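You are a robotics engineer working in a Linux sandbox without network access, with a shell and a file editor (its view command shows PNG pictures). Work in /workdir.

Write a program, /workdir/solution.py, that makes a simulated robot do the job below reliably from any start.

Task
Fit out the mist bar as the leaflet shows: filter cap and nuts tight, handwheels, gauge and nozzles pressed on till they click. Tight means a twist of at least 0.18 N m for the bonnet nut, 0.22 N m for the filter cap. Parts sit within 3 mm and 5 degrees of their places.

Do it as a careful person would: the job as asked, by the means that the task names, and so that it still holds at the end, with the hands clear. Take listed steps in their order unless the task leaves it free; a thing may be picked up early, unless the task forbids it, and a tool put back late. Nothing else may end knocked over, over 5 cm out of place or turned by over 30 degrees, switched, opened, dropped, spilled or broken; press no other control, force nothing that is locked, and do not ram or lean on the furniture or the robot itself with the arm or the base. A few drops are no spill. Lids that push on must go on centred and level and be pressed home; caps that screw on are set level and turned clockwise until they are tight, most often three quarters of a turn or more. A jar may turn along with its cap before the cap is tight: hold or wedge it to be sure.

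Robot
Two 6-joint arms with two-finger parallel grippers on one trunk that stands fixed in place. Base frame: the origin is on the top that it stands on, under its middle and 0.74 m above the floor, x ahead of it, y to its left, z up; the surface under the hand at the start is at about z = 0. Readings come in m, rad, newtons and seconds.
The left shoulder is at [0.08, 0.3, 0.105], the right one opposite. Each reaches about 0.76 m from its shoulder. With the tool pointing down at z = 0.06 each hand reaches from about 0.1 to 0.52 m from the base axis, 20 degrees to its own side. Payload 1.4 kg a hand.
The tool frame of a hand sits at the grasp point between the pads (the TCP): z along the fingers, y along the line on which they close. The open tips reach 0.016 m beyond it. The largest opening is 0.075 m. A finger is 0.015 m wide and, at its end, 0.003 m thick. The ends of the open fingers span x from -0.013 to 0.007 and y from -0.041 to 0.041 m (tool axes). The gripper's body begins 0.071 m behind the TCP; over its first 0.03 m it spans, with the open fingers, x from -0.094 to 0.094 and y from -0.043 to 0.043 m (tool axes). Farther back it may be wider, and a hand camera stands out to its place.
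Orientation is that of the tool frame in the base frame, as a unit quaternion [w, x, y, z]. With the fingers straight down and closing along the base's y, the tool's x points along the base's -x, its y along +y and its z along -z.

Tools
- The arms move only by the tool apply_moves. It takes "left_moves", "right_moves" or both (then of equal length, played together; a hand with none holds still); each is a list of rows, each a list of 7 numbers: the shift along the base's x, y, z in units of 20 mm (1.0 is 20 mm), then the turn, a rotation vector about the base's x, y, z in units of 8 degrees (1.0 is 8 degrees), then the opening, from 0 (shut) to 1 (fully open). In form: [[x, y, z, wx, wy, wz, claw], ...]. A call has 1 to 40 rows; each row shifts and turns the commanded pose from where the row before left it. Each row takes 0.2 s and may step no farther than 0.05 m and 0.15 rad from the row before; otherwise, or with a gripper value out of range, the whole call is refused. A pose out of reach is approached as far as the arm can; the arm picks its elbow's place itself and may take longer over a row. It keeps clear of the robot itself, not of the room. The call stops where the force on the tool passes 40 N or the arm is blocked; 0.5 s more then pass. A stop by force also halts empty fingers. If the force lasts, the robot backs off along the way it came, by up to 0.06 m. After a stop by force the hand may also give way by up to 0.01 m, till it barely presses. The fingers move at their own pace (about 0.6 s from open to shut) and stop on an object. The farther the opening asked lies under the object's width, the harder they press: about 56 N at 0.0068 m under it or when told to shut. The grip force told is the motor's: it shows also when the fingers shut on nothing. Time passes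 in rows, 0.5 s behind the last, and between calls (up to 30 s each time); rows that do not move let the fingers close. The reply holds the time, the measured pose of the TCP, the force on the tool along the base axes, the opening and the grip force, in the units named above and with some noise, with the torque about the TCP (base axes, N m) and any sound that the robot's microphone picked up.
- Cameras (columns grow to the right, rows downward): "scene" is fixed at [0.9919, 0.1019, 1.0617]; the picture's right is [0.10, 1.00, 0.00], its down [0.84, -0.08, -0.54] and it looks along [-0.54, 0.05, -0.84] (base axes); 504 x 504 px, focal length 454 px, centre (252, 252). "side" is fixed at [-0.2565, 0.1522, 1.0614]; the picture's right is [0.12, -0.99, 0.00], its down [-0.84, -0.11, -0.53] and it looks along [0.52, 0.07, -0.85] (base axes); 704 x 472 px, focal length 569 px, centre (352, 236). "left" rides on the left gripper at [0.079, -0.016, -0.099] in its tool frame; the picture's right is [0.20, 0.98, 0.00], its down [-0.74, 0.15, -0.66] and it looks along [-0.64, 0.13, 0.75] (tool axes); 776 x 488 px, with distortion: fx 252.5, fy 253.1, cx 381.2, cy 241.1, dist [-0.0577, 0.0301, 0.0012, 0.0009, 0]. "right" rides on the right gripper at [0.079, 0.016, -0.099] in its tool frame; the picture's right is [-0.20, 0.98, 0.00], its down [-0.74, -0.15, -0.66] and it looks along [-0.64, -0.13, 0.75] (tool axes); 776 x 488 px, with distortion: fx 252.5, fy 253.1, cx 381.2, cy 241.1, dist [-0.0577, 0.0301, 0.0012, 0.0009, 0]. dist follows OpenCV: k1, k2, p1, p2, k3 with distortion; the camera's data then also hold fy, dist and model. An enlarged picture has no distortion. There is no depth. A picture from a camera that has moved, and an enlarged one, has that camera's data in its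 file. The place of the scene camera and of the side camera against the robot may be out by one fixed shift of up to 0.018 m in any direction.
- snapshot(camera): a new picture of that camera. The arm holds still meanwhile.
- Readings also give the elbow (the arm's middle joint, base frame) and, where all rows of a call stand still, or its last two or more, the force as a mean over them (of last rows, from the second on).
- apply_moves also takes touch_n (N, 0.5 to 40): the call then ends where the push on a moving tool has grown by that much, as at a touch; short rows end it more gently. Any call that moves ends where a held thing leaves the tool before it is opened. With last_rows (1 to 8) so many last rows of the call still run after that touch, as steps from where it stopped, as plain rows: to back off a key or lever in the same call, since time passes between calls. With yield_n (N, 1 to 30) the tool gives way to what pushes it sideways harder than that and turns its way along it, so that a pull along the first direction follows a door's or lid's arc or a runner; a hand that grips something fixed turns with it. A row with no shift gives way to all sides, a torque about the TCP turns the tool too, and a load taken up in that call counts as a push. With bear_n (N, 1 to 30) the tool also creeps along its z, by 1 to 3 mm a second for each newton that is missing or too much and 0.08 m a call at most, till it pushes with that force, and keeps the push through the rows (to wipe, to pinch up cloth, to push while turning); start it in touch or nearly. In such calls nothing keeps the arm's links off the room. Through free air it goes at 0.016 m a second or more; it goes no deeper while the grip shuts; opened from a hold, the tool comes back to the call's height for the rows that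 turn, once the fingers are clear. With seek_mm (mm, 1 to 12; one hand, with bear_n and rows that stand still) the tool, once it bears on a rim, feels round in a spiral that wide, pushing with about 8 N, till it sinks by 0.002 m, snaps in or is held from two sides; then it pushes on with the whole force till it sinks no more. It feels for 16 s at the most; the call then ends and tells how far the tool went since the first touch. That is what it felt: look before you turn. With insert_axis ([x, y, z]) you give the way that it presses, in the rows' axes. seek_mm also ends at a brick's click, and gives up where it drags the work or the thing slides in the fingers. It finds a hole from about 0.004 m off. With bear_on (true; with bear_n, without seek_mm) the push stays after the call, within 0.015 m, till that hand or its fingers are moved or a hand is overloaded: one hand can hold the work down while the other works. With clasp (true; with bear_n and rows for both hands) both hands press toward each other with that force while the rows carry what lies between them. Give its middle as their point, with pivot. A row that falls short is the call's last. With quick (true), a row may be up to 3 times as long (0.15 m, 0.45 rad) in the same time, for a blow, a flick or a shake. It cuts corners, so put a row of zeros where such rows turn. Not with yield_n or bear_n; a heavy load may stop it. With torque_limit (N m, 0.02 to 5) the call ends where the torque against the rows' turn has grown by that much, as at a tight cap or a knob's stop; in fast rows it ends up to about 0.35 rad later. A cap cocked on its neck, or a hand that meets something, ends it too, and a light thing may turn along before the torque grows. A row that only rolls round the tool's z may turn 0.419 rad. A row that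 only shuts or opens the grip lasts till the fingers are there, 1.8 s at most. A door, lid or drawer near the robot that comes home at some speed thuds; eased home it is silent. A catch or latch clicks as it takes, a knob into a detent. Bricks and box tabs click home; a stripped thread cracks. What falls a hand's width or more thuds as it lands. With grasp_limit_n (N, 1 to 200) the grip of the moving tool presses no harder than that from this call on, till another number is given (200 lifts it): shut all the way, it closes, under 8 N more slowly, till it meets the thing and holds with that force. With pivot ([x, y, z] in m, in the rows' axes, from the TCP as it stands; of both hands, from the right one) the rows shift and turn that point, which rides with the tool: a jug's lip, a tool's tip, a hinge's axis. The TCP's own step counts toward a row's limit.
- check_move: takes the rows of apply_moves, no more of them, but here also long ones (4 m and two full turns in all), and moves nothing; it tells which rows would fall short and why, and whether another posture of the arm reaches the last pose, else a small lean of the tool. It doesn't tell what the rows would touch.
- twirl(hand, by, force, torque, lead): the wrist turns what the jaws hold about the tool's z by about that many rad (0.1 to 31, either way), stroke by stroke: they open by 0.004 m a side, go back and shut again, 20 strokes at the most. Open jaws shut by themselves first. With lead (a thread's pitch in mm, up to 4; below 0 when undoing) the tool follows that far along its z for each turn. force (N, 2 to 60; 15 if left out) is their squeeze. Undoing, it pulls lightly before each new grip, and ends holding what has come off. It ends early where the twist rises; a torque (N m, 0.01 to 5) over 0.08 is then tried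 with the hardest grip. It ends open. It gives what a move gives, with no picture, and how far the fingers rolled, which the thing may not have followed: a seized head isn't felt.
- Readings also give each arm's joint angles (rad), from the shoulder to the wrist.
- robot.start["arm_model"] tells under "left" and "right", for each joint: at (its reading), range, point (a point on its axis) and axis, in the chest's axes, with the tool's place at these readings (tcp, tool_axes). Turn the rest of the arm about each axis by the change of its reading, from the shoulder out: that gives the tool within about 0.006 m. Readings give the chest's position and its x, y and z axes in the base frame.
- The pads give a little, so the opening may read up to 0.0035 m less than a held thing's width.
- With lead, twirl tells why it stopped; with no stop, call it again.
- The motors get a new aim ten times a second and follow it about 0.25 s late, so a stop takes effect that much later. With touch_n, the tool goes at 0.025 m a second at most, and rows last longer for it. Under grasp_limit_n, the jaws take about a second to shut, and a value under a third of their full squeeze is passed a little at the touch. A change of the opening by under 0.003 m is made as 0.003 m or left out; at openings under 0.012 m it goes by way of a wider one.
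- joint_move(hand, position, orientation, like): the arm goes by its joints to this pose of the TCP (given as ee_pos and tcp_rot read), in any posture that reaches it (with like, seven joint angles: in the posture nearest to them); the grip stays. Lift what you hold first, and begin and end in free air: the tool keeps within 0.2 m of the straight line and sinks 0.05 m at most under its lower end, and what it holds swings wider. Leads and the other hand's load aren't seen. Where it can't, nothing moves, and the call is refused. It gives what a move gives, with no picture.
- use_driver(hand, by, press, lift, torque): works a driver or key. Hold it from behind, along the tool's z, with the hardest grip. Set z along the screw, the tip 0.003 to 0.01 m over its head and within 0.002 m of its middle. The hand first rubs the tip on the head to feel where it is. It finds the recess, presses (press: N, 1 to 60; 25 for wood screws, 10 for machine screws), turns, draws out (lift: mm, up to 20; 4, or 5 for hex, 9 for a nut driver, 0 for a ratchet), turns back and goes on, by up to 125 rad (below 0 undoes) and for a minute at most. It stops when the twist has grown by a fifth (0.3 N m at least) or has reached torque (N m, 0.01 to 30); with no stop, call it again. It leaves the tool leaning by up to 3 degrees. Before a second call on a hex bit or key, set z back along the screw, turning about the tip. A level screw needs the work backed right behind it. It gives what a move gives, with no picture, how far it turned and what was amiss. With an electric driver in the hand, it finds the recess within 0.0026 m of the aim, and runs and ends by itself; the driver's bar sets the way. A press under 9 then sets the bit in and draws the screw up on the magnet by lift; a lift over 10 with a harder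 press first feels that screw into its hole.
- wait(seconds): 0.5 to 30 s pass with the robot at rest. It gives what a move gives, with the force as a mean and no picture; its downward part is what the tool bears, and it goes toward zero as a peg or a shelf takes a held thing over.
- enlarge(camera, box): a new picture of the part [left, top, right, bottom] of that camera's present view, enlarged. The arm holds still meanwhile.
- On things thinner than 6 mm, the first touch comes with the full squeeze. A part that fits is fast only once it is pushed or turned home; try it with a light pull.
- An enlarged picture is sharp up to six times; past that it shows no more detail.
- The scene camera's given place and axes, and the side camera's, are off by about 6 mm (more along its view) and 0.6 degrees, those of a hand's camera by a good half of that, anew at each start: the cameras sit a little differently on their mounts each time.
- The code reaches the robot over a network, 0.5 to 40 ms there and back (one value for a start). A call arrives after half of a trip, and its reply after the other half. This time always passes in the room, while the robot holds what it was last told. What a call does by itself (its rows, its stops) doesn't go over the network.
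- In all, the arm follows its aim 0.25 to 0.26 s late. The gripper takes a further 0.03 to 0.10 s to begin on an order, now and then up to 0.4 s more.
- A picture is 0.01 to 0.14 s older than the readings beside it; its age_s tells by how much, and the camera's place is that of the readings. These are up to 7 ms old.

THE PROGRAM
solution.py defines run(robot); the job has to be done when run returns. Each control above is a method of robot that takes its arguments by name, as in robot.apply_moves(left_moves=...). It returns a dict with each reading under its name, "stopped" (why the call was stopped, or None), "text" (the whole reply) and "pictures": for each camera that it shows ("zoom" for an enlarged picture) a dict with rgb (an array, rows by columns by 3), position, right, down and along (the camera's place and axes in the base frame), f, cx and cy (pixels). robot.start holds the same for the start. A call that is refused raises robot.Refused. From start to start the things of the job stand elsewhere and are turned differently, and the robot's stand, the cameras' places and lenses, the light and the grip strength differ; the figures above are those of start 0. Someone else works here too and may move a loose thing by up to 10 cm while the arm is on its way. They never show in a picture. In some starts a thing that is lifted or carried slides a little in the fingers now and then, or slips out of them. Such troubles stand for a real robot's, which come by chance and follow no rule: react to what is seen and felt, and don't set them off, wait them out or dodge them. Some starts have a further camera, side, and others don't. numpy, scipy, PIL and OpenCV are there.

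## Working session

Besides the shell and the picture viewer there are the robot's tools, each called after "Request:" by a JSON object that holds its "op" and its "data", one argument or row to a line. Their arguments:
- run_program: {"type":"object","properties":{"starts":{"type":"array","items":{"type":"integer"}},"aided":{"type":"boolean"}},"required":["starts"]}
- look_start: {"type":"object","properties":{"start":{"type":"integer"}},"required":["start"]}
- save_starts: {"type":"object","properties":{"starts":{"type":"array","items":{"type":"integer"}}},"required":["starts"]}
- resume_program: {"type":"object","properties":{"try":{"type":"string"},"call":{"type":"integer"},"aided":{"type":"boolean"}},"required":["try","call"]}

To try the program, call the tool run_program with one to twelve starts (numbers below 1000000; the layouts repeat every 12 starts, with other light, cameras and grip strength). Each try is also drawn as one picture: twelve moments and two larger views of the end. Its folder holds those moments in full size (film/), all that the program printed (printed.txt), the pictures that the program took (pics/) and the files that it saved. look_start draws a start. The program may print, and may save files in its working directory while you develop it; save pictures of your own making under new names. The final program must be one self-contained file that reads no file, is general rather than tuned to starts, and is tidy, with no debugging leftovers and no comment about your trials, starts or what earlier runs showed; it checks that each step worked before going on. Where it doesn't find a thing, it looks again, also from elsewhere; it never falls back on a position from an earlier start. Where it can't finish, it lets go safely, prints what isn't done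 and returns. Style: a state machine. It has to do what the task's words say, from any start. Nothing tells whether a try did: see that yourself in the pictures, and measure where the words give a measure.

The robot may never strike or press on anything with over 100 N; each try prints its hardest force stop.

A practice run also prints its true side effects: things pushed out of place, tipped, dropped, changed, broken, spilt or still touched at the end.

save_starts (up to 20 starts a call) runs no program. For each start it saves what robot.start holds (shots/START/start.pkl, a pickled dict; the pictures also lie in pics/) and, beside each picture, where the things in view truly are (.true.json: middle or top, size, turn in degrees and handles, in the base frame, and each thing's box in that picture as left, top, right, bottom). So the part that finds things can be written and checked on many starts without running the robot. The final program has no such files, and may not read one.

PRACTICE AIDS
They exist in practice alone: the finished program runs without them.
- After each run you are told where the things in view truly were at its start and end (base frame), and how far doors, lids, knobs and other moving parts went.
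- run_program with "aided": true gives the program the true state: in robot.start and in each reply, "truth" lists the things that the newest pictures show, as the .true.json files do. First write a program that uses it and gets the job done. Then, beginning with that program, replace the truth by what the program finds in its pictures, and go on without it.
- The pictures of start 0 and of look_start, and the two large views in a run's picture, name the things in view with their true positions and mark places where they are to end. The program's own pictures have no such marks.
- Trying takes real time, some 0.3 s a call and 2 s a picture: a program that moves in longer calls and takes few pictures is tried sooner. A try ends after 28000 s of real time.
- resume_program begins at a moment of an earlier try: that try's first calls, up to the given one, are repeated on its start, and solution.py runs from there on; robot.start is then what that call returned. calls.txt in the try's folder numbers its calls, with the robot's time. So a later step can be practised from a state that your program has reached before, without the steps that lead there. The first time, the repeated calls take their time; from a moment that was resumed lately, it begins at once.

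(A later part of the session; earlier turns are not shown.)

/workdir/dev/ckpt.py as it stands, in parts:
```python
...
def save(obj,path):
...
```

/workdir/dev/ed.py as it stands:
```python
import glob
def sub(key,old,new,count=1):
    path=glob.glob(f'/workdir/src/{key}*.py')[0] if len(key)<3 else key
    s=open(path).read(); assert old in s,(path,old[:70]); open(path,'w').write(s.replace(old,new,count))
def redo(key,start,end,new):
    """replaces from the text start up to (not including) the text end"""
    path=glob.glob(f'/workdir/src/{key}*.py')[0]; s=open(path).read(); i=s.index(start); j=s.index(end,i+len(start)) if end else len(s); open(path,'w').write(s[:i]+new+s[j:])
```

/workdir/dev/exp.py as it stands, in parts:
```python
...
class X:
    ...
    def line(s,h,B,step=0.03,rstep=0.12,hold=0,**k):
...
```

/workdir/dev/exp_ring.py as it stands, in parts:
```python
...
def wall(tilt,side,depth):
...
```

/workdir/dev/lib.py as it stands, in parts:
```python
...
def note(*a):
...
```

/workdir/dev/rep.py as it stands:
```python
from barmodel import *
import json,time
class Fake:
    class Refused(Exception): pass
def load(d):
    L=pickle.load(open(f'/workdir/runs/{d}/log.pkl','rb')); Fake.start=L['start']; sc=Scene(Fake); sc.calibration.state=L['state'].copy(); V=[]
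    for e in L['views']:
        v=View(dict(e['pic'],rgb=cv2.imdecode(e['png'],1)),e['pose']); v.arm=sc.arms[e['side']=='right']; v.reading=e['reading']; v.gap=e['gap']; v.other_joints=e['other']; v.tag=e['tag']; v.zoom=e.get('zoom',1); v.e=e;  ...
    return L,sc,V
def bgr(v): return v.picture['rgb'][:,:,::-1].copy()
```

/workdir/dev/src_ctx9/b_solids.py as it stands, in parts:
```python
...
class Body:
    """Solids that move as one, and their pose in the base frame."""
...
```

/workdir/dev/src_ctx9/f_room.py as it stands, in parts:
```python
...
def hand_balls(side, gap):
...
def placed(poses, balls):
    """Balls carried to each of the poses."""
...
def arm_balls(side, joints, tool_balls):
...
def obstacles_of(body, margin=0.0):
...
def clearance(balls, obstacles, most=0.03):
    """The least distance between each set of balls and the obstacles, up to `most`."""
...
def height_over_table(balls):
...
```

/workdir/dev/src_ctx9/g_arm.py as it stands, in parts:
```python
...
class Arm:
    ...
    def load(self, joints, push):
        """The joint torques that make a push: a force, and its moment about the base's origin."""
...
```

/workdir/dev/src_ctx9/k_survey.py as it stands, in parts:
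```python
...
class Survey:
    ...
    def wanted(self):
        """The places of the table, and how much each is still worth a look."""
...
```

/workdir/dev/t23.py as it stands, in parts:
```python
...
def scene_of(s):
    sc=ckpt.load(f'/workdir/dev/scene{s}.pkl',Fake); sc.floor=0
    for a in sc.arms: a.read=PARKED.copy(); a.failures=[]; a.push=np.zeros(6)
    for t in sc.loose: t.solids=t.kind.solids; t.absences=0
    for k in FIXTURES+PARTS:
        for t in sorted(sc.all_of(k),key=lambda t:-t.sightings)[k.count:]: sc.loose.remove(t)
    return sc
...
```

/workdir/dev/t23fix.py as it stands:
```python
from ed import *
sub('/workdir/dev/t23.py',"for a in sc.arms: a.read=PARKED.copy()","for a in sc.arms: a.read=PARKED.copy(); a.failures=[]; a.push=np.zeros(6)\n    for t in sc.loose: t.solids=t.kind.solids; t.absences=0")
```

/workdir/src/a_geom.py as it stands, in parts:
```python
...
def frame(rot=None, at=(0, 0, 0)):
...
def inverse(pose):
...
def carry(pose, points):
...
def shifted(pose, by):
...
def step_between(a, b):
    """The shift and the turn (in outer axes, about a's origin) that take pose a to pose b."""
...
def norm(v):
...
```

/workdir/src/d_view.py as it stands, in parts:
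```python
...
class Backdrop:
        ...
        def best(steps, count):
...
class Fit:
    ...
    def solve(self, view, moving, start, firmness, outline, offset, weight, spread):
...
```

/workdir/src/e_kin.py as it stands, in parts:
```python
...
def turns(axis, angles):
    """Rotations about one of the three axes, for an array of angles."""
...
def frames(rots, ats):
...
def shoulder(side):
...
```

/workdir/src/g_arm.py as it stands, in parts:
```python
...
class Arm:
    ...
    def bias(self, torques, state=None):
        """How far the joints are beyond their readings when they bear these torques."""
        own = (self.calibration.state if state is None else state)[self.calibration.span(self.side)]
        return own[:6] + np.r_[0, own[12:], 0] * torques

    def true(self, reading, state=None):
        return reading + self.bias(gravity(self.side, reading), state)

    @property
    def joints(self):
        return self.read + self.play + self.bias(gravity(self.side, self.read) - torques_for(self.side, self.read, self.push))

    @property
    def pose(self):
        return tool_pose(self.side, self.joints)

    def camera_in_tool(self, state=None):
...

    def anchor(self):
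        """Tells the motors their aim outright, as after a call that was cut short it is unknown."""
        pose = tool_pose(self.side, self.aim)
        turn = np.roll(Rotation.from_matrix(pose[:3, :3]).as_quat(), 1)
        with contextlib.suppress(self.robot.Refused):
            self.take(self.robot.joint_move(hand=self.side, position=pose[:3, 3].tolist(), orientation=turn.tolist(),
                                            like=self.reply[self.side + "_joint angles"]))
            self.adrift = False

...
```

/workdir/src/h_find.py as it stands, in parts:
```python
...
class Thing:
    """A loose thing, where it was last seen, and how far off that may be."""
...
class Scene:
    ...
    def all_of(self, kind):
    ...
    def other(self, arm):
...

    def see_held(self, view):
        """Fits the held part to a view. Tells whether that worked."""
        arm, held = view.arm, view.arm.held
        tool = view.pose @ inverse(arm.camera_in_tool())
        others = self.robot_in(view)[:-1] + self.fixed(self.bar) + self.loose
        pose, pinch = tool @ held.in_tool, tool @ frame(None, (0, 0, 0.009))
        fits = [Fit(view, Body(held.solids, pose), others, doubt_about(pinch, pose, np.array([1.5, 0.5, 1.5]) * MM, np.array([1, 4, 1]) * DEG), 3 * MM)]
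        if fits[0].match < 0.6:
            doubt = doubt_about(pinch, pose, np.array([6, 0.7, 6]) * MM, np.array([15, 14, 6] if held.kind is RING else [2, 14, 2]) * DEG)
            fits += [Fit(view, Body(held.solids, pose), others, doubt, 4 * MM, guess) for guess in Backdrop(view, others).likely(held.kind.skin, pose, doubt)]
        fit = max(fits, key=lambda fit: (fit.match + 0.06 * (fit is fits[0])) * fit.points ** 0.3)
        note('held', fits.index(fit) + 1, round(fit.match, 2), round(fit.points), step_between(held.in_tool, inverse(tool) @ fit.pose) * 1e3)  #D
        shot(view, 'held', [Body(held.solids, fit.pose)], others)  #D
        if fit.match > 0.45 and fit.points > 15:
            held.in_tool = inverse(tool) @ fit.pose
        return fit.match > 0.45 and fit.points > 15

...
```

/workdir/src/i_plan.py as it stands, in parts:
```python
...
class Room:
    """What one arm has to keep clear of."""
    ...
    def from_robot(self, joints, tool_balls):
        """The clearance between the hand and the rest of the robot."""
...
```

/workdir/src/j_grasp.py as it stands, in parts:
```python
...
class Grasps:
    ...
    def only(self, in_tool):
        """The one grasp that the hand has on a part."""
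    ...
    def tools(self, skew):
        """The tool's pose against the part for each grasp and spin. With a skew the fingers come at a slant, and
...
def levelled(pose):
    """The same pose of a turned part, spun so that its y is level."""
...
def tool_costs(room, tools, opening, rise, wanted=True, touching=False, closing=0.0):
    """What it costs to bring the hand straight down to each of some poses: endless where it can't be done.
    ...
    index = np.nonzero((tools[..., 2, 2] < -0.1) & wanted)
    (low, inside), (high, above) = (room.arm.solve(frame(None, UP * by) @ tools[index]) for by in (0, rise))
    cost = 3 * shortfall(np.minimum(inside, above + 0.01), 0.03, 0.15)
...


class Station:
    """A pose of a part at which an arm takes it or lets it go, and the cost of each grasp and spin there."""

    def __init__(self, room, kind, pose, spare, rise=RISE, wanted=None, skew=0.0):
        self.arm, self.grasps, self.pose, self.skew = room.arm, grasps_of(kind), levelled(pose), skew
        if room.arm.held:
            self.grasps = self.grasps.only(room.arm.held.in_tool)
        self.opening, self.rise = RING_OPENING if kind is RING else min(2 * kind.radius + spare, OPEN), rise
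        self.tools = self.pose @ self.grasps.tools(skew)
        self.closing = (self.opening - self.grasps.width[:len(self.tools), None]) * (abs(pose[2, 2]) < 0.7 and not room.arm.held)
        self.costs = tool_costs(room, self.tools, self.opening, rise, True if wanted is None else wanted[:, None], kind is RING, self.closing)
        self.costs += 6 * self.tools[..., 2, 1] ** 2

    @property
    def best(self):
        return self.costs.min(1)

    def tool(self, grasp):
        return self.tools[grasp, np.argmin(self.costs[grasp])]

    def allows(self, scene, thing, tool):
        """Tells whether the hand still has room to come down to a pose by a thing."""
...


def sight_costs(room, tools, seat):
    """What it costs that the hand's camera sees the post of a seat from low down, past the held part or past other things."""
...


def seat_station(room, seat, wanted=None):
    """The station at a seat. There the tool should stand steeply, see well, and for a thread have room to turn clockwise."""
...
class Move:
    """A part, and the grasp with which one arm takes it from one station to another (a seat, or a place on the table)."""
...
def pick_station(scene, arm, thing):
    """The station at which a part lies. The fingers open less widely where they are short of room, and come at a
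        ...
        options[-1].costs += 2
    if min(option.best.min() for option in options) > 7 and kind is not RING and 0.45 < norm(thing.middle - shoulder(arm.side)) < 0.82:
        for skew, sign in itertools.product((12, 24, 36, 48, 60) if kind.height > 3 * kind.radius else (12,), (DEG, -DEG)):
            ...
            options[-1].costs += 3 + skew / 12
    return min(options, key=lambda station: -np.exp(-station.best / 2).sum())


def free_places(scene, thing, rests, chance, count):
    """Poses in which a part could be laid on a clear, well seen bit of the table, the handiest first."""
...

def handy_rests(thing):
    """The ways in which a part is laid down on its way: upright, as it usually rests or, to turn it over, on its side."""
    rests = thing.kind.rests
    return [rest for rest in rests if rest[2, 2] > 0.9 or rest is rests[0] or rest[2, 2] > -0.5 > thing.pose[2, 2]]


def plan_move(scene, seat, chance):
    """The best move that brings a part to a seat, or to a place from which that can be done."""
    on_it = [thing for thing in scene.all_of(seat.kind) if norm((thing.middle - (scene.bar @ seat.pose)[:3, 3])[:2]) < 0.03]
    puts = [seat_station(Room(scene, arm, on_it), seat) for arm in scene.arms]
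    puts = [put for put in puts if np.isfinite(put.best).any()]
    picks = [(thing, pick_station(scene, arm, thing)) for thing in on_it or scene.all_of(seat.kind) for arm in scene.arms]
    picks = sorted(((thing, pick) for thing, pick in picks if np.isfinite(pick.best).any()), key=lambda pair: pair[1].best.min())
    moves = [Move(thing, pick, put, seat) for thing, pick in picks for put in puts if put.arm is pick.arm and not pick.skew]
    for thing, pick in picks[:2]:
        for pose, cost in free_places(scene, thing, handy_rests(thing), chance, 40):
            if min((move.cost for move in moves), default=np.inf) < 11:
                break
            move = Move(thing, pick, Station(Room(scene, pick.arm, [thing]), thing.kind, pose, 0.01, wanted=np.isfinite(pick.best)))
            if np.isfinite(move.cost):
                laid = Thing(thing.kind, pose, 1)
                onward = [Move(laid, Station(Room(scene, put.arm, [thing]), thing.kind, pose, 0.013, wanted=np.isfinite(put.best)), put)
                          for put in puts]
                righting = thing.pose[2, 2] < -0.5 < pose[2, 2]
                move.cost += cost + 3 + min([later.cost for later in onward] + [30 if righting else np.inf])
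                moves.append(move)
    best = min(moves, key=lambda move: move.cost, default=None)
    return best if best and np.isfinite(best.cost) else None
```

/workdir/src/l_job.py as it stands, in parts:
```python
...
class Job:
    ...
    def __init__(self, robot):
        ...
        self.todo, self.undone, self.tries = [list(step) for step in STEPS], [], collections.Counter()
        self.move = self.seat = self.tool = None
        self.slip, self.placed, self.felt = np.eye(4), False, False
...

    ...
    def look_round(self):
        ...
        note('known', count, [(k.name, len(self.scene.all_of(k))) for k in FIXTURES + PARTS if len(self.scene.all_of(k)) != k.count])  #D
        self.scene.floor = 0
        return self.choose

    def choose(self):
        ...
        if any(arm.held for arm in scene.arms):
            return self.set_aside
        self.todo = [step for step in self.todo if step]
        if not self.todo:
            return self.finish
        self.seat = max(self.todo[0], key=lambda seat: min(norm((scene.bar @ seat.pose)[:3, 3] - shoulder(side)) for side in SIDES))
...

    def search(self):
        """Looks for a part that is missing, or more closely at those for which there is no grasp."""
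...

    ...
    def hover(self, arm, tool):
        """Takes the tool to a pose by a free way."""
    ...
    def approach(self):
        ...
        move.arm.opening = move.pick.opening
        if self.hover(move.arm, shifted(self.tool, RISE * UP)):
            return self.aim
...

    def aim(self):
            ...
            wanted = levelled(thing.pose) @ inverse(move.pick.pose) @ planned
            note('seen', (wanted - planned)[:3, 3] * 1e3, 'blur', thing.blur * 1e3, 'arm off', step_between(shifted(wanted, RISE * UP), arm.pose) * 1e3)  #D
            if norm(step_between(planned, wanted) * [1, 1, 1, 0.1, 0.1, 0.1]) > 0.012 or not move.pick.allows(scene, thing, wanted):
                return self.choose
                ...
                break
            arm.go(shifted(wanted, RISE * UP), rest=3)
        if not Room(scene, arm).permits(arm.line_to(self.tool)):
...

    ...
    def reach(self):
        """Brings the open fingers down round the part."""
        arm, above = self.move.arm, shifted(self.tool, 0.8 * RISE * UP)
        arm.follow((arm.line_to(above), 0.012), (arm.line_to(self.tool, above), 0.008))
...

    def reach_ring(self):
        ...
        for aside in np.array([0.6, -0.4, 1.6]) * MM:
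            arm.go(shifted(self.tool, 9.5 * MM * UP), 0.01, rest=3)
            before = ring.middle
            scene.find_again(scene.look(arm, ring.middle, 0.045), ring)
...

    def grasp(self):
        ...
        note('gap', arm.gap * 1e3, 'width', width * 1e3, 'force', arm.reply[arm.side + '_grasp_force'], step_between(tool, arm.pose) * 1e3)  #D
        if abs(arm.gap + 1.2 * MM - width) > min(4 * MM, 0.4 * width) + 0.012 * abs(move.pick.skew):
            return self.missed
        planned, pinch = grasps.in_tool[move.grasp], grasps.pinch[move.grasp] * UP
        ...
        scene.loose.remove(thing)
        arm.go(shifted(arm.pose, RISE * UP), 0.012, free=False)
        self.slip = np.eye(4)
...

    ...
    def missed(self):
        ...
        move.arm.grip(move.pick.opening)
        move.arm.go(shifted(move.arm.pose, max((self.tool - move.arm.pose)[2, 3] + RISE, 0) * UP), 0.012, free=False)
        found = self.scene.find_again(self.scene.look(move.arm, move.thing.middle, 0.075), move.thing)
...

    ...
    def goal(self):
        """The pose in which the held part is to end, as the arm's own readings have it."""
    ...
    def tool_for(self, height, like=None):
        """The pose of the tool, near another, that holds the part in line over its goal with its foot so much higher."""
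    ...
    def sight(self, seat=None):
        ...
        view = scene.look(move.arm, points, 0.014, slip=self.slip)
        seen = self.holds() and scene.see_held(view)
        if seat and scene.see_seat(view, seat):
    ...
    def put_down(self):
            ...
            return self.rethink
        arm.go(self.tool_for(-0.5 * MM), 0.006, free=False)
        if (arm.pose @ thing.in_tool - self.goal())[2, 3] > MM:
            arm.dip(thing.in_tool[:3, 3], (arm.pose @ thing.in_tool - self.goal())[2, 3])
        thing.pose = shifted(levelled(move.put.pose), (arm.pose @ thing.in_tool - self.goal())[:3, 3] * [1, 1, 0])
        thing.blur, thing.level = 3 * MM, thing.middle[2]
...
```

View /workdir/v/m.png

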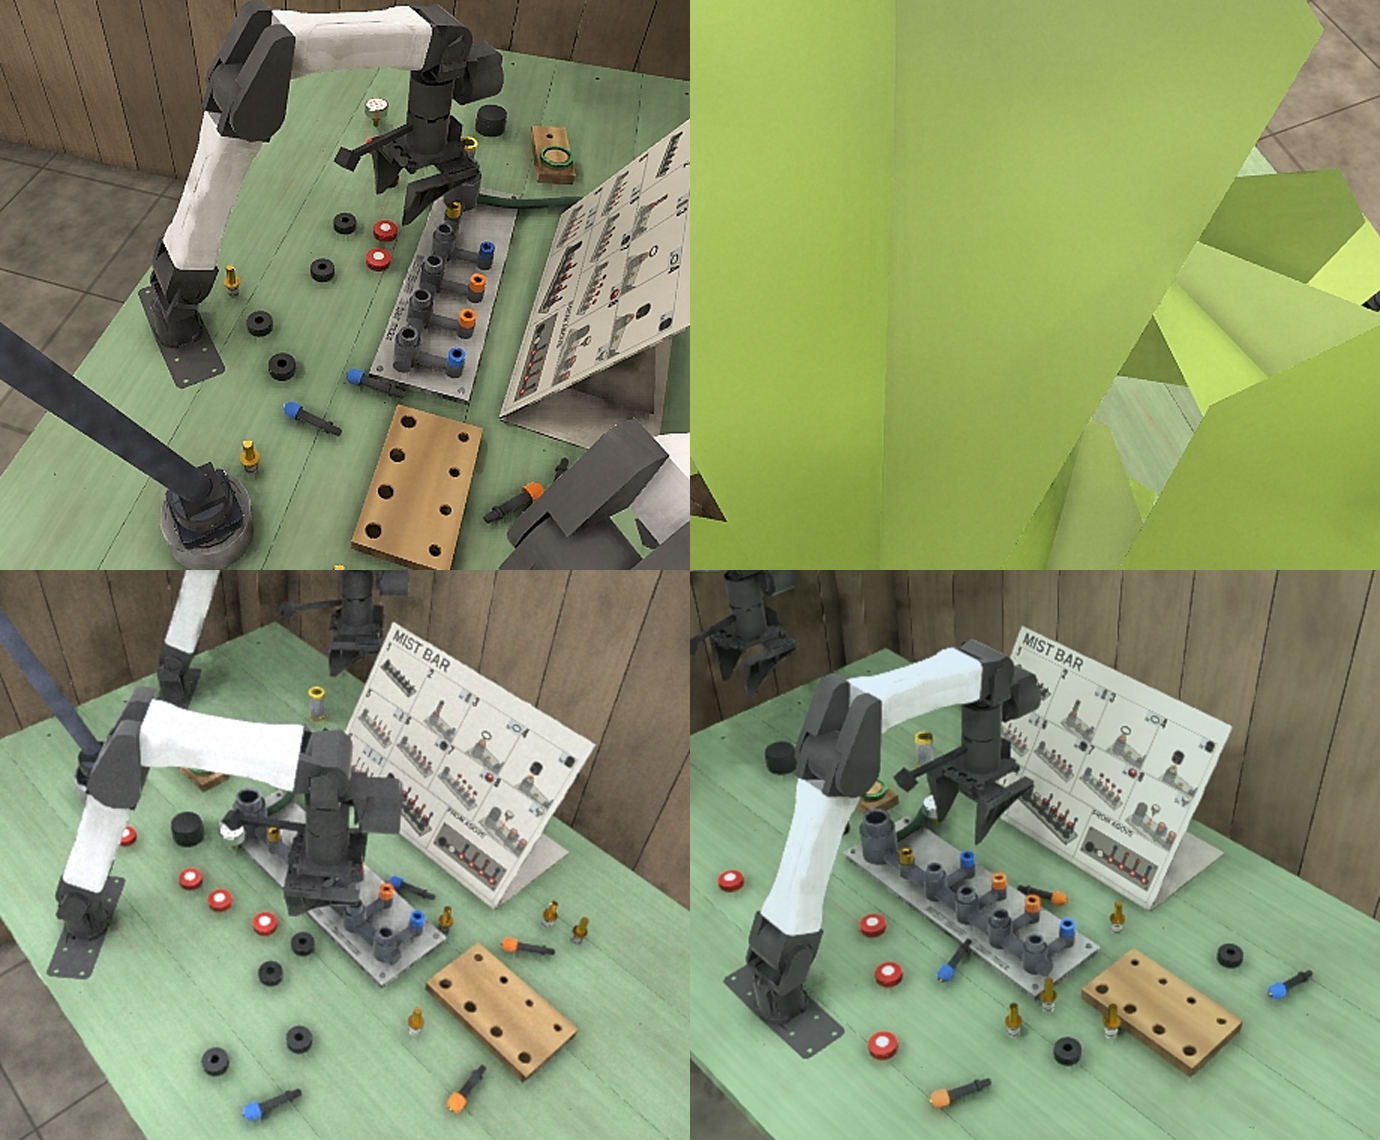

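```bash
cd /workdir/dev && cat > t62.py <<'E'
"""what blocks: best reachable tools for a far thing"""
from t23 import *
s,name=int(sys.argv[1]),sys.argv[2]; sc=scene_of(s)
ts=[t for t in sc.loose if name in t.kind.name and t.kind in PARTS]; t=max(ts,key=lambda t:min(norm((t.middle-shoulder(sd))[:2]) for sd in SIDES))
arm=min(sc.arms,key=lambda a:norm(t.middle-shoulder(a.side))); G=grasps_of(t.kind)
room=Room(sc,arm,[o for o in sc.loose if o.kind in PARTS])
for skew in map(float,sys.argv[3:]):
    op=RING_OPENING if t.kind is RING else min(2*t.kind.radius+.01+abs(skew)*.4*MM,OPEN)
    T=levelled(t.pose)@G.tools(skew*DEG); q,ins=arm.solve(T); idx=np.nonzero((ins>0.0)&(T[...,2,2]<-.1))
    if not len(idx[0]): print(skew,'unreachable',ins.max()); continue
    hand=hand_balls(arm.side,op); tips=hand[:,2]>-.008; T=T[idx]; q=q[idx]
    b=arm_balls(arm.side,q,hand[~tips]); cl=clearance(b,room.things,.05); h=height_over_table(b[:,:(~tips).sum()]); ht=height_over_table(placed(T,hand[tips]))
    own=clearance(placed(T,hand),obstacles_of(t))
    sco=np.minimum(np.minimum(cl,h),ins[idx]*.2); 
    for k in np.argsort(-sco)[:2]:
        i=np.argmin([clearance(b[k,j:j+1],room.things,.05) for j in range(b.shape[1])])
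        print(skew,len(T),'clear %.0f table %.0f tip %.0f own %.0f inside %.2f tilt %.0f h %.0f e %.0f'%(cl[k]*1e3,h[k]*1e3,ht[k]*1e3,own[k]*1e3,ins[idx][k],G.tilt[idx[0][k]]/DEG,G.pinch[idx[0][k],2]*1e3,-math.asin(T[k,2,2])/DEG),'q',q[k].round(2),'ball',i-(~tips).sum(),(carry(inverse(sc.bar),b[k,i,:3])*1e3).round(),round(b[k,i,3]*1e3))
E
python t62.py 7 ring 0 15 25 35 45 55 65 75 -25 -45; echo; python t62.py 7 cap 0 12 -12 24 -24 36
```

```text
0.0 unreachable -0.8578926914837859
15.0 unreachable -0.5278440767841561
25.0 unreachable -0.2728017383291159
35.0 unreachable -0.08564617318869416
45.0 unreachable 0.09430141335647813
55.0 unreachable 0.169700142575556
65.0 unreachable 0.2428109946642969
75.0 unreachable 0.3191379948901163
-25.0 unreachable -0.4772711720646039
-45.0 unreachable -0.08172760679286561

0.0 400 clear 31 table -2 tip 1 own 5 inside 0.04 tilt 52 h 9 e 38 q [ 0.31  1.28  0.47  0.48 -0.03 -0.02] ball -1 [-226.  -47.   14.] 16
0.0 400 clear 32 table -3 tip -0 own 5 inside 0.00 tilt 52 h 9 e 38 q [ 0.31  1.3   0.43  0.5  -0.03 -0.02] ball -1 [-227.  -47.   13.] 16
12.0 436 clear 50 table 9 tip 8 own 5 inside 0.09 tilt 52 h 24 e 37 q [ 0.3   1.23  0.52  0.46 -0.03  0.24] ball -1 [-236.  -70.   25.] 16
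12.0 436 clear 50 table 9 tip 8 own 5 inside 0.10 tilt 52 h 24 e 37 q [0.33 1.23 0.52 0.47 0.14 0.37] ball -130 [-378.  -40.   41.] 4
-12.0 446 clear 30 table 16 tip 8 own 5 inside 0.11 tilt 52 h 24 e 37 q [ 0.33  1.22  0.54  0.45 -0.03 -0.28] ball -1 [-220.  -23.   32.] 16
-12.0 446 clear 30 table 15 tip 7 own 5 inside 0.08 tilt 52 h 24 e 37 q [ 0.33  1.24  0.51  0.46 -0.03 -0.28] ball -1 [-221.  -23.   31.] 16
24.0 496 clear 42 table 5 tip 0 own 4 inside 0.24 tilt 52 h 24 e 34 q [ 0.25  1.18  0.66  0.33 -0.19  0.38] ball -82 [-336.   41.   37.] 4
24.0 496 clear 49 table 5 tip 0 own 4 inside 0.35 tilt 52 h 24 e 34 q [ 0.28  1.13  0.78  0.26 -0.02  0.5 ] ball -82 [-329.   35.   37.] 4
-24.0 468 clear 38 table 11 tip 0 own 4 inside 0.25 tilt 52 h 24 e 34 q [ 0.26  1.17  0.67  0.38 -0.4  -0.8 ] ball -1 [-228.   51.   35.] 16
-24.0 468 clear 32 table 11 tip 0 own 4 inside 0.36 tilt 52 h 24 e 34 q [ 0.3   1.12  0.78  0.28 -0.22 -0.66] ball -1 [-221.   26.   35.] 16
36.0 696 clear 50 table 9 tip -2 own -2 inside 0.23 tilt 45 h 31 e 35 q [0.37 1.18 0.65 0.43 0.43 1.13] ball -130 [-394.  -18.   62.] 4
36.0 696 clear 50 table 9 tip -2 own -2 inside 0.34 tilt 45 h 31 e 35 q [0.33 1.12 0.76 0.32 0.26 0.99] ball -130 [-390.  -22.   62.] 4
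```

```bash
cd /workdir/dev && cat > e5.py <<'E'
from ed import *
sub('/workdir/dev/t23.py',"t.solids=t.kind.solids; t.absences=0","t.solids=t.kind.solids; t.absences=0; t.blur=min(t.blur,.003); t.pose=frame(None,t.middle-t.kind.middle) if t.kind is RING else t.pose")
redo('j','class Station:','    @property','''class Station:
    """A pose of a part at which an arm takes it or lets it go, and the cost of each grasp and spin there."""

    def __init__(self, room, kind, pose, spare, rise=RISE, wanted=None, skew=0.0):
        self.arm, self.grasps, self.pose, self.skew = room.arm, grasps_of(kind), levelled(pose), skew
        if room.arm.held:
            self.grasps = self.grasps.only(room.arm.held.in_tool)
        self.opening, self.rise = ring_opening(skew) if kind is RING else min(2 * kind.radius + spare, OPEN), rise
        self.tools = self.pose @ self.grasps.tools(skew)
        self.closing = (self.opening - self.grasps.width[:len(self.tools), None]) * (abs(pose[2, 2]) < 0.7 and not room.arm.held)
        self.costs = self.costs_at(room, kind, self.pose, self.tools, self.closing, True if wanted is None else wanted[:, None])
        self.costs += 6 * self.tools[..., 2, 1] ** 2

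    def costs_at(self, room, kind, pose, tools, closing, wanted=True):
        if self.skew and kind is not RING:
            room = copy.copy(room)
            room.things = room.things + obstacles_of(Body(kind.solids, pose))
        return tool_costs(room, tools, self.opening, self.rise, wanted, kind is RING, closing)

''')
redo('j','    def allows(self','def sight_costs','''    def allows(self, scene, thing, tool, grasp):
        """Tells whether the hand still has room, or nearly, to come down to a pose by a thing."""
        tools = frames(np.eye(3), np.outer([0, 1, 2], MM * UP)) @ tool
        return np.isfinite(self.costs_at(Room(scene, self.arm, [thing]), thing.kind, thing.pose, tools, self.closing[grasp, 0])).any()


def ring_opening(skew):
    """The opening round the ring's wall. At a slant it is such that the lower finger stands on the rack."""
    return 2 * (0.011 - 2.5 * MM * math.cos(skew)) / math.sin(skew) - 6 * MM if skew else RING_OPENING


''')
redo('j','    if min(option.best.min() for option in options) > 7','    return min(options','''    if min(option.best.min() for option in options) > 7 and 0.45 < norm(thing.middle - shoulder(arm.side)) < 0.82:
        skews = (45,) if kind is RING else (12, -12, 24, -24) + (36, -36, 48, -48, 60, -60) * int(kind.height > 3 * kind.radius)
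        for skew in skews:
            options.append(Station(room, kind, thing.pose, 0.01 + abs(skew) * 0.7 * MM, skew=skew * DEG))
            options[-1].costs += 3 + abs(skew) / (24 if thing.lying else 12)
''')
sub('l','move.pick.allows(scene, thing, wanted)','move.pick.allows(scene, thing, wanted, move.grasp)')
sub('l','''        if abs(arm.gap + 1.2 * MM - width) > min(4 * MM, 0.4 * width) + 0.012 * abs(move.pick.skew):
''','''        if not -min(4 * MM, 0.4 * width) < arm.gap + 1.2 * MM - width < min(4 * MM, 0.4 * width) + 0.025 * abs(move.pick.skew):
''')
sub('l','''            arm.go(shifted(self.tool, 9.5 * MM * UP), 0.01, rest=3)
''','''            arm.go(shifted(self.tool, (0.019 if move.pick.skew else 0.0095) * UP), 0.01, rest=3)
''')
sub('l','scene.see_held(view)','scene.see_held(view, max(abs(move.pick.skew) / 2, (15 if move.thing.kind is RING else 2) * DEG))')
sub('h','''    def see_held(self, view):
        """Fits the held part to a view. Tells whether that worked."""''','''    def see_held(self, view, slant):
        """Fits the held part, which may be out of line with the pads by about a slant, to a view. Tells whether that worked."""''')
sub('h','''np.array([6, 0.7, 6]) * MM, np.array([15, 14, 6] if held.kind is RING else [2, 14, 2]) * DEG)''','''np.array([6, 0.7, 6]) * MM, [slant, 14 * DEG, slant])''')
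E
python e5.py; cat t24.py | cut -c1-250; python t62.py 7 ring 0 35 45 55
```

```text
from t23 import *
for s in map(int,sys.argv[1:]):
    sc=scene_of(s); t0=time.time(); line=[]; ch=np.random.default_rng(0)
    for step in STEPS:
        for seat in step:
            txt=seat.kind.name[-5:]
            for k in range(3):
                m=plan_move(sc,seat,ch)
                if m is None: txt+=' X'; break
                if m.seat is None or m.cost>6: txt+=f' {m.arm.side[0]}{m.pick.grasps.tilt[m.grasp]/DEG:.0f}:{m.cost:.0f}'
                if m.seat: sc.loose.remove(m.thing); break
                m.thing.pose=m.put.pose
            sc.fitted.append(Thing(seat.kind,seat.pose))
            if len(txt)>5: line.append(txt)
    print(s,round(time.time()-t0),' | '.join(line))
0.0 102 clear 4 table 5 tip 27 own -4 inside 0.11 tilt 60 h 3 e 30 q [0.17 1.22 0.54 0.45 0.59 0.39] ball -1 [-197.   10.   21.] 16
0.0 102 clear 4 table 5 tip 27 own -4 inside 0.17 tilt 60 h 3 e 30 q [0.18 1.21 0.59 0.32 0.3  0.18] ball -86 [-279.  113.   42.] 4
35.0 222 clear 18 table 39 tip 25 own -3 inside 0.17 tilt 30 h 3 e 45 q [0.02 1.15 0.59 0.62 0.08 1.03] ball -86 [-233.  119.   43.] 4
35.0 222 clear 18 table 39 tip 25 own -3 inside 0.23 tilt 30 h 3 e 45 q [ 0.1   1.12  0.65  0.62 -0.24 -1.2 ] ball -86 [-249.  116.   52.] 4
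45.0 302 clear 19 table 37 tip 24 own -2 inside 0.22 tilt 10 h 3 e 44 q [0.13 1.02 0.9  0.5  0.39 1.8 ] ball -130 [-262.  103.   53.] 4
45.0 302 clear 19 table 37 tip 24 own -2 inside 0.33 tilt 20 h 3 e 42 q [ 0.21  1.1   0.76  0.46  0.19 -1.07] ball -130 [-251.   96.   41.] 4
55.0 333 clear 18 table 33 tip 24 own -1 inside 0.39 tilt 20 h 3 e 33 q [ 0.28  1.13  0.82  0.27  0.46 -1.01] ball -130 [-259.   91.   37.] 4
55.0 333 clear 18 table 33 tip 24 own -1 inside 0.34 tilt 10 h 3 e 34 q [ 0.28  1.15  0.77  0.34  0.47 -1.09] ball -130 [-254.   93.   37.] 4
```

```bash
cd /workdir/dev && sed -i "s/DEG:.0f}:{m.cost:.0f}'/DEG:.0f}'+(f'~{m.pick.skew\/DEG:.0f}' if m.pick.skew else '')+f':{m.cost:.0f}'+('' if m.seat else 'S' if m.put.pose[2,2]>.9 else 'L')/" t24.py && (timeout 560 python t24.py 0 1 2 3 4 5 > /tmp/a.txt 2>&1 &) ; timeout 560 python t24.py 6 7 8 9 10 11 > /tmp/b.txt 2>&1; sleep 8; cat /tmp/a.txt /tmp/b.txt | sed 's/ozzle/z/g; s/ridge/cart/g' | cut -c1-330
```

```text
6 14 z r52:9 | z r68:5S | z r-82:19L r52:9 | z r-52:9S
7 23  ring l45~45:16S | r cap X | t nut l60:11 | z l-45:11 | z r98:13L l52:9 | z r-60:5S | z r68:11S
8 9 gauge l45:9 | z r-60:5S | z r-38:9S | z X | z r98:13L r52:8
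9 21  ring l45~45:16S | t nut l68:16 | z r135:14L r52:8 | z l68:6S | z r68:5S | z r105:13L r52:8
10 18 cart r60:9 | t nut r-38:7S | t nut r142:19L r60:14 | z r52:9 | z r112:13L r52:9 | z r112:15L r52:9 | z r-60:10S
11 22 cart X | z r90:12L r52:9 | z r-98:12L r52:9 | z r128:17L r68:4S | z r105:13L r52:9
```

```bash
cd /workdir/dev && sleep 20; cat /tmp/a.txt | sed 's/ozzle/z/g; s/ridge/cart/g' | cut -c1-330; cat > t63.py <<'E'
from t23 import *
s,name=int(sys.argv[1]),sys.argv[2]; sc=scene_of(s)
order=[st[0].kind for st in STEPS]+[ORANGE]
ts=[t for t in sc.loose if name in t.kind.name and t.kind in PARTS]; t=max(ts,key=lambda t:min(norm((t.middle-shoulder(sd))[:2]) for sd in SIDES))
arm=min(sc.arms,key=lambda a:norm(t.middle-shoulder(a.side)))
sc.loose=[o for o in sc.loose if o is t or o.kind in FIXTURES or order.index(o.kind)>order.index(t.kind)]
room=Room(sc,arm,[t])
for skew in map(float,sys.argv[3:]):
    for spare in (.006,.01+abs(skew)*.7*MM):
        S=Station(room,t.kind,t.pose,spare,skew=skew*DEG); c=S.best+S.grasps.cost; g=np.argmin(c)
        print(skew,round(S.opening*1e3),np.isfinite(c).sum(),'%.1f t%.0f h%.0f'%(c[g],S.grasps.tilt[g]/DEG,S.grasps.pinch[g,2]*1e3))
P=pick_station(sc,arm,t); print('pick',P.skew/DEG,P.best.min(),np.isfinite(P.best).sum())
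E
python t63.py 7 cap 0 12 -12 24 -24;  python t63.py 11 cartridge 0 24 36 48
```

```text
0 23  ring l57:8 | gauge l60:6S | z l-60:4S | z r52:11 | z r98:19L l-60:4S | z r68:4S
1 12 t nut X | z l-52:6S | z l52:9 | z r112:12L r52:8 | z r-60:8S
2 31  ring l45~45:19S | t nut r142:11L r52:6 | z r-60:8S | z l-45:11 | z r-60:5S | z r-52:6S
3 17 z r68:6S | z r68:4S | z r68:12S | z r-30~-48:12S
4 13 t nut r60:8 | z r-68:6S | z r-45:9S | z r-90:13L r52:8 | z r-68:7S
5 25 cart r60~24:15S | cart X | z r52:8 | z r90:18L r52:8 | z r-30~36:22S | z X
0.0 60 0 inf t-180 h2
0.0 64 0 inf t-180 h2
12.0 60 0 inf t-180 h2
12.0 73 0 inf t-180 h2
-12.0 60 0 inf t-180 h2
-12.0 73 0 inf t-180 h2
24.0 60 0 inf t-180 h2
24.0 75 0 inf t-180 h2
-24.0 60 0 inf t-180 h2
-24.0 75 0 inf t-180 h2
pick 0.0 inf 0
0.0 29 0 inf t-98 h57
0.0 33 0 inf t-98 h57
24.0 29 5 2.7 t68 h50
24.0 49 5 2.1 t68 h50
36.0 29 5 6.3 t68 h50
36.0 58 10 2.1 t68 h44
48.0 29 0 inf t-98 h57
48.0 66 21 3.9 t68 h44
pick 24.0 5.991471064820487 5
```

```bash
cd /workdir/dev && cat > t64.py <<'E'
"""plan the sequence, keep the scene at each X"""
from t23 import *
for s in map(int,sys.argv[1:]):
    sc=scene_of(s); ch=np.random.default_rng(0); n=0
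    for step in STEPS:
        for seat in step:
            for k in range(3):
                m=plan_move(sc,seat,ch)
                if m is None:
                    print(s,'X',seat.kind.name,(seat.pose[:2,3]*1e3).round(),'left',[((t.middle*1e3).round(),round(t.blur*1e3)) for t in sc.all_of(seat.kind)])
                    print('   seat',[(a.side,np.isfinite(seat_station(Room(sc,a),seat).best).sum()) for a in sc.arms],'picks',[(a.side[0],round(P.skew/DEG),np.isfinite(P.best).sum(),round(P.best.min(),1)) for t in sc.all_of(seat.kind) for a in sc.arms for P in [pick_station(sc,a,t)]])
                    ckpt.save((sc,STEPS.index(step),step.index(seat)),f'/tmp/x{s}_{n}.pkl'); n+=1; break
                if m.seat: sc.loose.remove(m.thing); break
                m.thing.pose=m.put.pose
            sc.fitted.append(Thing(seat.kind,seat.pose))
E
(python t64.py 1 5 8 > /tmp/a.txt 2>&1 &); python t64.py 7 11 2>&1 | sed 's/np.[a-z]*64//g; s/array//g'; python - <<'E'
from t23 import *
sc,i,j=ckpt.load('/tmp/x7_0.pkl',Fake); t=sc.all_of(CAP)[0]; arm=sc.arms[0]; room=Room(sc,arm,[t]); G=grasps_of(CAP); print(t.pose.round(3),len(t.solids),t.solids is CAP.solids, t.kind is CAP)
T=levelled(t.pose)@G.tools(12*DEG); q,ins=arm.solve(T); q2,ins2=arm.solve(frame(None,UP*RISE)@T); k=(ins>.03)&(T[...,2,2]<-.1); print(k.sum(),(ins2[k]>.02).sum())
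hand=hand_balls('left',.073); tips=hand[:,2]>-.008; H=placed(T[k],hand); h=H[...,2]-H[...,3]; ok=(h[:,tips].min(1)>0)&(h[:,~tips].min(1)>.0025); print('table ok',ok.sum())
print('own',np.sort(clearance(H[ok],obstacles_of(t)))[::-1][:8].round(4),'things',np.sort(clearance(arm_balls('left',q[k][ok],hand),room.things))[::-1][:8].round(4))
print('own high',np.sort(clearance(H[ok]+[0,0,RISE,0],obstacles_of(t)))[::-1][:8].round(4), 'robot',room.from_robot(q[k][ok],hand).max(), 'above',ins2[k][ok].round(2)[:20])
E
sleep 5; cat /tmp/a.txt | sed 's/np.[a-z]*64//g; s/array//g'
```

```text
7 X filter cap [-135.    0.] left [(([723., 518.,  19.]), 2)]
   seat [('left', (92)), ('right', (0))] picks [('l', 0, (0), (inf)), ('r', 0, (0), (inf))]
11 X cartridge [210.   0.] left [(([ 782., -456.,   28.]), 2)]
   seat [('left', (0)), ('right', (158))] picks [('l', 0, (0), (inf)), ('r', 24, (5), (6.0))]
[[ 1.    -0.     0.001  0.723]
 [ 0.     1.     0.     0.518]
 [-0.001 -0.     1.    -0.001]
 [ 0.     0.     0.     1.   ]] 1 True True
427 378
table ok 4
own [0.0071 0.0071 0.0069 0.0069] things [0.0253 0.0251 0.0243 0.0241]
own high [0.0091 0.0091 0.0084 0.0084] robot 0.05 above [-0.22 -0.22 -0.21 -0.21]
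1 X bonnet nut [210.   0.] left [(([226., 212.,  18.]), 2)]
   seat [('left', (161)), ('right', (62))] picks [('l', 0, (105), (0.0)), ('r', 0, (117), (0.2))]
5 X cartridge [210.   0.] left [(([ 822., -273.,   29.]), 2)]
   seat [('left', (0)), ('right', (125))] picks [('l', 0, (0), (inf)), ('r', 48, (1), (12.2))]
5 X blue nozzle [210.  66.] left [(([ 570., -199.,    8.]), 2)]
   seat [('left', (0)), ('right', (65))] picks [('l', 0, (0), (inf)), ('r', 0, (0), (inf))]
8 X orange nozzle [140.  66.] left [(([ 573., -723.,    9.]), 2)]
   seat [('left', (0)), ('right', (128))] picks [('l', 0, (0), (inf)), ('r', 36, (1), (12.3))]
```

```bash
cd /workdir && awk '$1>=909 && $1<=931' runs/036_start4/log.txt | grep -v "again" | sed 's/ t[0-9]* / /; s/  */ /g; s/\[ /[/g' | cut -c1-125 | head -30; python - <<'E'
import json,glob
for s in range(12):
    T={}
    for f in glob.glob(f'shots/{s}/pics/*.true.json'):
        for t in json.load(open(f))['things']: T[tuple(t['centre'])]=t
    print(s,[(t['name'][-6:],t.get('tilt'),t.get('foot_top_z')) for t in T.values() if 'nozzle' not in t['name'] and abs(t.get('tilt',0) or 0)>3])
E
```

```text
909 seen [1.3 0.2 -4.6] blur 1.23 arm off [0. -0.5 6.2 -111.1 10.2 8.9]
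909 > choose
909 MOVE blue nozzle [504.5 -552. 8.7] right tilt -67.5 h [0. 0. 69.1] skew 0 cost 6.81 table [227.1 -592.6 0. ]
909 > approach
911 > aim
912 seen [0.1 -1.5 0.2] blur 1.24 arm off [0.8 0.8 -2.4 10.1 0.1 -0.4]
912 > reach
913 down [0.1 -1. -1.2 -2.8 -0.4 5.1]
913 > grasp
914 gap 18.5 width 20 force 55.2 [-0. 0. -0. 0. 0. 0.]
916 held 1 0.44 57 [1.8 -0.6 -0.8 3.2 3.5 7.6]
916 held 3 0.44 57 [2.4 -0.6 -1.3 3.4 6.4 8.2]
916 sight 
916 > bring
917 > put_down
918 held 1 0.7 90 [1.5 -0.6 -0.6 2.8 -2.2 6.3]
918 sight 
922 dip 4.12 left 3.83 calls 3 lead 1.93
927 > look_back
927 NOT THERE
931 > choose
931 MOVE blue nozzle [190.7 -599.2 8.9] right tilt 52.5 h [0. 0. 65.3] skew 0 cost 5.49 seat [0. 66. 35.3]
931 > approach
0 []
1 []
2 []
3 []
4 []
5 []
6 []
7 []
8 []
9 []
10 []
11 []
```

```bash
cd /workdir/dev && cat > e6.py <<'E'
from ed import *
sub('/workdir/dev/t23.py',"t.pose=frame(None,t.middle-t.kind.middle) if t.kind is RING else t.pose","t.pose=frame(None,t.middle-t.kind.middle) if t.kind is RING else frame(None,t.middle*[1,1,0]) if t.kind in (NUT,WHEEL,CAP) else t.pose")
sub('g','    def anchor(self):','''    def raised(self, tools, by):
        """Tool poses so much higher. Far out they also turn as the arm does about its shoulder, to stay within reach."""
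        out = (tools[..., :3, 3] - shoulder(self.side)) * [1, 1, 0]
        far, swing = np.linalg.norm(out, axis=-1), np.arctan2(out[..., 1], out[..., 0])
        turn = turns(2, swing) @ turns(1, -by / far * np.interp(far, (0.58, 0.66), (0, 1))) @ turns(2, -swing)
        return frames(turn @ tools[..., :3, :3], tools[..., :3, 3] + by * UP)

    def anchor(self):''')
sub('j','room.arm.solve(frame(None, UP * by) @ tools[index])','room.arm.solve(room.arm.raised(tools[index], by))')
sub('l','self.hover(move.arm, shifted(self.tool, RISE * UP))','self.hover(move.arm, move.arm.raised(self.tool, RISE))')
sub('l','step_between(shifted(wanted, RISE * UP), arm.pose)','step_between(arm.raised(wanted, RISE), arm.pose)')
sub('l','arm.go(shifted(wanted, RISE * UP), rest=3)','arm.go(arm.raised(wanted, RISE), rest=3)')
sub('l','arm, above = self.move.arm, shifted(self.tool, 0.8 * RISE * UP)','arm, above = self.move.arm, self.move.arm.raised(self.tool, 0.8 * RISE)')
sub('l','arm.go(shifted(self.tool, (0.019 if move.pick.skew else 0.0095) * UP), 0.01, rest=3)','arm.go(arm.raised(self.tool, 0.019 if move.pick.skew else 0.0095), 0.01, rest=3)')
sub('l','arm.go(shifted(arm.pose, RISE * UP), 0.012, free=False)','arm.go(arm.raised(arm.pose, RISE), 0.012, free=False)')
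sub('l','move.arm.go(shifted(move.arm.pose, max((self.tool - move.arm.pose)[2, 3] + RISE, 0) * UP)','move.arm.go(move.arm.raised(move.arm.pose, max((self.tool - move.arm.pose)[2, 3] + RISE, 0))')
redo('l','        arm.go(self.tool_for(-0.5 * MM), 0.006, free=False)','        thing.pose = shifted(levelled','''        arm.go(self.tool_for(5 * MM), 0.006, rest=3)
        arm.dip(thing.in_tool[:3, 3], (arm.pose @ thing.in_tool - self.goal())[2, 3] + 3 * MM)
''')
redo('j','def handy_rests(thing):',None,'''def handy_rests(thing):
    """The ways in which a part is laid down on its way: upright, or on its side if it is long or has to be turned over."""
    kind = thing.kind
    return [rest for rest in kind.rests if rest[2, 2] > 0.9 or rest[2, 2] > -0.5 and (thing.pose[2, 2] < -0.5 or kind.height > 5 * kind.radius)]


def picks_of(scene, things):
    """The things and the stations at which they can be taken, the easiest first."""
    picks = [(thing, pick_station(scene, arm, thing)) for thing in things for arm in scene.arms]
    return sorted(((thing, pick) for thing, pick in picks if np.isfinite(pick.best).any()), key=lambda pair: pair[1].best.min())


def relays(scene, thing, pick, puts, chance, later):
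    """Moves to places on the table, each with the cost of going on from there, in a later scene, to one of some stations."""
    for pose, cost in free_places(scene, thing, handy_rests(thing), chance, 48):
        move = Move(thing, pick, Station(Room(scene, pick.arm, [thing]), thing.kind, pose, 0.012, wanted=np.isfinite(pick.best)))
        if np.isfinite(move.cost):
            laid = Thing(thing.kind, pose, 1)
            onward = [Move(laid, Station(Room(later, put.arm, [thing]), thing.kind, pose, 0.013, wanted=np.isfinite(put.best)), put) for put in puts]
            move.cost += cost + 3 + min([next_move.cost for next_move in onward] + [30])
            yield move


def cheapest(moves, enough=11):
    """The first of some moves that is cheap enough, or else the cheapest that can be made."""
    best = None
    for move in moves:
        best = move if move.cost < (best.cost if best else np.inf) else best
        if move.cost < enough:
            break
    return best


def plan_move(scene, seat, chance):
    """The best move that brings a part to a seat, or to a place from which that can be done."""
    on_it = [thing for thing in scene.all_of(seat.kind) if norm((thing.middle - (scene.bar @ seat.pose)[:3, 3])[:2]) < 0.03]
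    puts = [seat_station(Room(scene, arm, on_it), seat) for arm in scene.arms]
    puts = [put for put in puts if np.isfinite(put.best).any()]
    picks = picks_of(scene, on_it or scene.all_of(seat.kind)) if puts else []
    direct = [Move(thing, pick, put, seat) for thing, pick in picks for put in puts if put.arm is pick.arm and not pick.skew]
    return cheapest(itertools.chain(sorted(direct, key=lambda move: move.cost),
                                    *(relays(scene, thing, pick, puts, chance, scene) for thing, pick in picks[:2])))


def effort(scene, thing):
    """What the easiest grasp on a thing costs."""
    return min(((pick.best + pick.grasps.cost).min() for _, pick in picks_of(scene, [thing])), default=np.inf)


def plan_rescue(scene, thing, chance):
    """A move that takes a part out from where the parts on the bar would later hem it in, or None if there is no need."""
    step = next(index for index, seats in enumerate(STEPS) if any(seat.kind is thing.kind for seat in seats))
    later, own = copy.copy(scene), [seat for seat in STEPS[step] if seat.kind is thing.kind]
    later.fitted = [Thing(seat.kind, seat.pose) for seats in STEPS[:step + 1] for seat in seats if seat is not own[0]]
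    later.loose = [other for other in scene.loose if other.kind in FIXTURES]
    then = effort(later, thing)
    if then < 9 or then <= effort(scene, thing) + 3:
        return None
    puts = [seat_station(Room(later, arm), own[0]) for arm in scene.arms]
    return cheapest(move for _, pick in picks_of(scene, [thing]) for move in relays(scene, thing, pick, puts, chance, later))
''')
E
python e6.py; cat > t65.py <<'E'
from t23 import *
for s in map(int,sys.argv[1:]):
    sc=scene_of(s); t0=time.time(); out=[]
    for t in sc.loose:
        if t.kind not in PARTS: continue
        step=next(i for i,seats in enumerate(STEPS) if any(x.kind is t.kind for x in seats)); later=copy.copy(sc); own=[x for x in STEPS[step] if x.kind is t.kind]
        later.fitted=[Thing(x.kind,x.pose) for seats in STEPS[:step+1] for x in seats if x is not own[0]]; later.loose=[o for o in sc.loose if o.kind in FIXTURES]
        e=effort(later,t)
        if e>6: out.append('%s%s later %.0f now %.0f'%(t.kind.name[-6:],(carry(inverse(sc.bar),t.middle)[:2]*1e3).round(),e,effort(sc,t)))
    print(s,round(time.time()-t0),' | '.join(out))
E
(python t65.py 0 1 2 3 4 5 > /tmp/a.txt 2>&1 &); python t65.py 6 7 8 9 10 11; sleep 4; cat /tmp/a.txt
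```

```text
6 5 nozzle[173. 112.] later 10 now 7
7 5 er cap[-367.    0.] later 6 now 7
8 3 nozzle[427. 231.] later 10 now 10
9 5 g ring[-268.  211.] later 10 now 10
10 7 
11 6 tridge[535. 151.] later 8 now 8
0 7 
1 3 
2 4 g ring[-280.  184.] later 10 now 10
3 3 nozzle[481. 229.] later 8 now 8
4 3 
5 7 nozzle[436. -61.] later 6 now 6 | tridge[376. 245.] later 15 now 13 | tridge[324. 238.] later 7 now 7 | nozzle[147. 116.] later inf now 12 | nozzle[333. 179.] later 7 now 12
```

```bash
cd /workdir/dev && cat > e7.py <<'E'
from ed import *
sub('j','if then < 9 or then <= effort','if then < 12 or then <= effort')
sub('l','self.move = self.seat = self.tool = None','self.move, self.seat, self.tool, self.unchecked = None, None, None, []')
sub('l','''        self.scene.floor = 0
        return self.choose''','''        self.scene.floor, self.unchecked = 0, [thing for thing in self.scene.loose if thing.kind in PARTS]
        return self.choose''')
sub('l','''            return self.set_aside
        self.todo = [step''','''            return self.set_aside
        if self.unchecked:
            return self.rescue
        self.todo = [step''')
sub('l','''    def search(self):''','''    def rescue(self):
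        """Before anything is fitted, moves a part away from where it would later be hemmed in."""
        thing = self.unchecked[-1]
        self.move = plan_rescue(self.scene, thing, self.chance) if thing in self.scene.loose and self.may("rescue", 6, thing) else None
        if self.move:
            m = self.move  #D
            note('MOVE', m.thing.kind.name, m.thing.middle * 1e3, m.arm.side, 'tilt', m.pick.grasps.tilt[m.grasp] / DEG, 'skew', m.pick.skew / DEG, 'cost', m.cost, 'RESCUE', m.put.pose[:3, 3] * 1e3)  #D
            return self.approach
        self.unchecked.pop()
        return self.choose

    def search(self):''')
sub('/workdir/dev/t24.py',"    for step in STEPS:","""    for t in [t for t in sc.loose if t.kind in PARTS]:
        m=plan_rescue(sc,t,ch)
        if m: line.append(f'RESCUE {t.kind.name[-5:]} {m.cost:.0f}'); t.pose=m.put.pose
    for step in STEPS:""")
E
python e7.py; (timeout 560 python t24.py 0 1 2 3 4 5 > /tmp/a.txt 2>&1 &) ; timeout 560 python t24.py 6 7 8 9 10 11 > /tmp/b.txt 2>&1; sleep 25; cat /tmp/a.txt /tmp/b.txt | sed 's/ozzle/z/g; s/ridge/cart/g' | cut -c1-330
```

```text
0 27 gauge l60:5S | z l-60:5S | z r52:11 | z r98:15L l52:9 | z r68:7S
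1 15 z l-60:4S | z l52:9 | z l-98:13L l52:8 | z r-60:8S
2 38  ring l45~45:19S | z r-60:6S | z l-45:11 | z r-52:5S | z r-45:6S
3 22 z r68:6S | z r68:4S | z r68:12S | z r-38~-48:12S
4 15 z r-68:6S | z r-45:9S | z r-90:14L r52:8 | z r-68:7S
5 36 RESCUE z 18 | cart r60~24:11S | cart r75~48:22L | z r-38~-12:14S | z r-82:18L r52:8 | z r52:8
6 19 z r52:9 | z r68:5S | z r-82:19L r52:8 | z r-52:9S
7 34  ring l60:10 | r cap l52~-12:12S | z l-45:11 | z r90:13L r52:8 | z r-60:5S | z r68:10S
8 14 gauge l45:9 | z r-60:5S | z r-38:9S | z r135~36:25L r52:10 | z r98:13L r52:8
9 27  ring l45~45:16S | z r112:13L r52:8 | z l68:5S | z r68:5S | z r135:14L l52:8
10 23 cart r60:8 | z r52:9 | z r112:13L r52:9 | z r120:13L r52:9 | z r-60:10S
11 32 cart r60~36:12S | z r90:12L r52:9 | z r-98:13L r52:9 | z r128:14L r52:9 | z r105:13L r52:9
```

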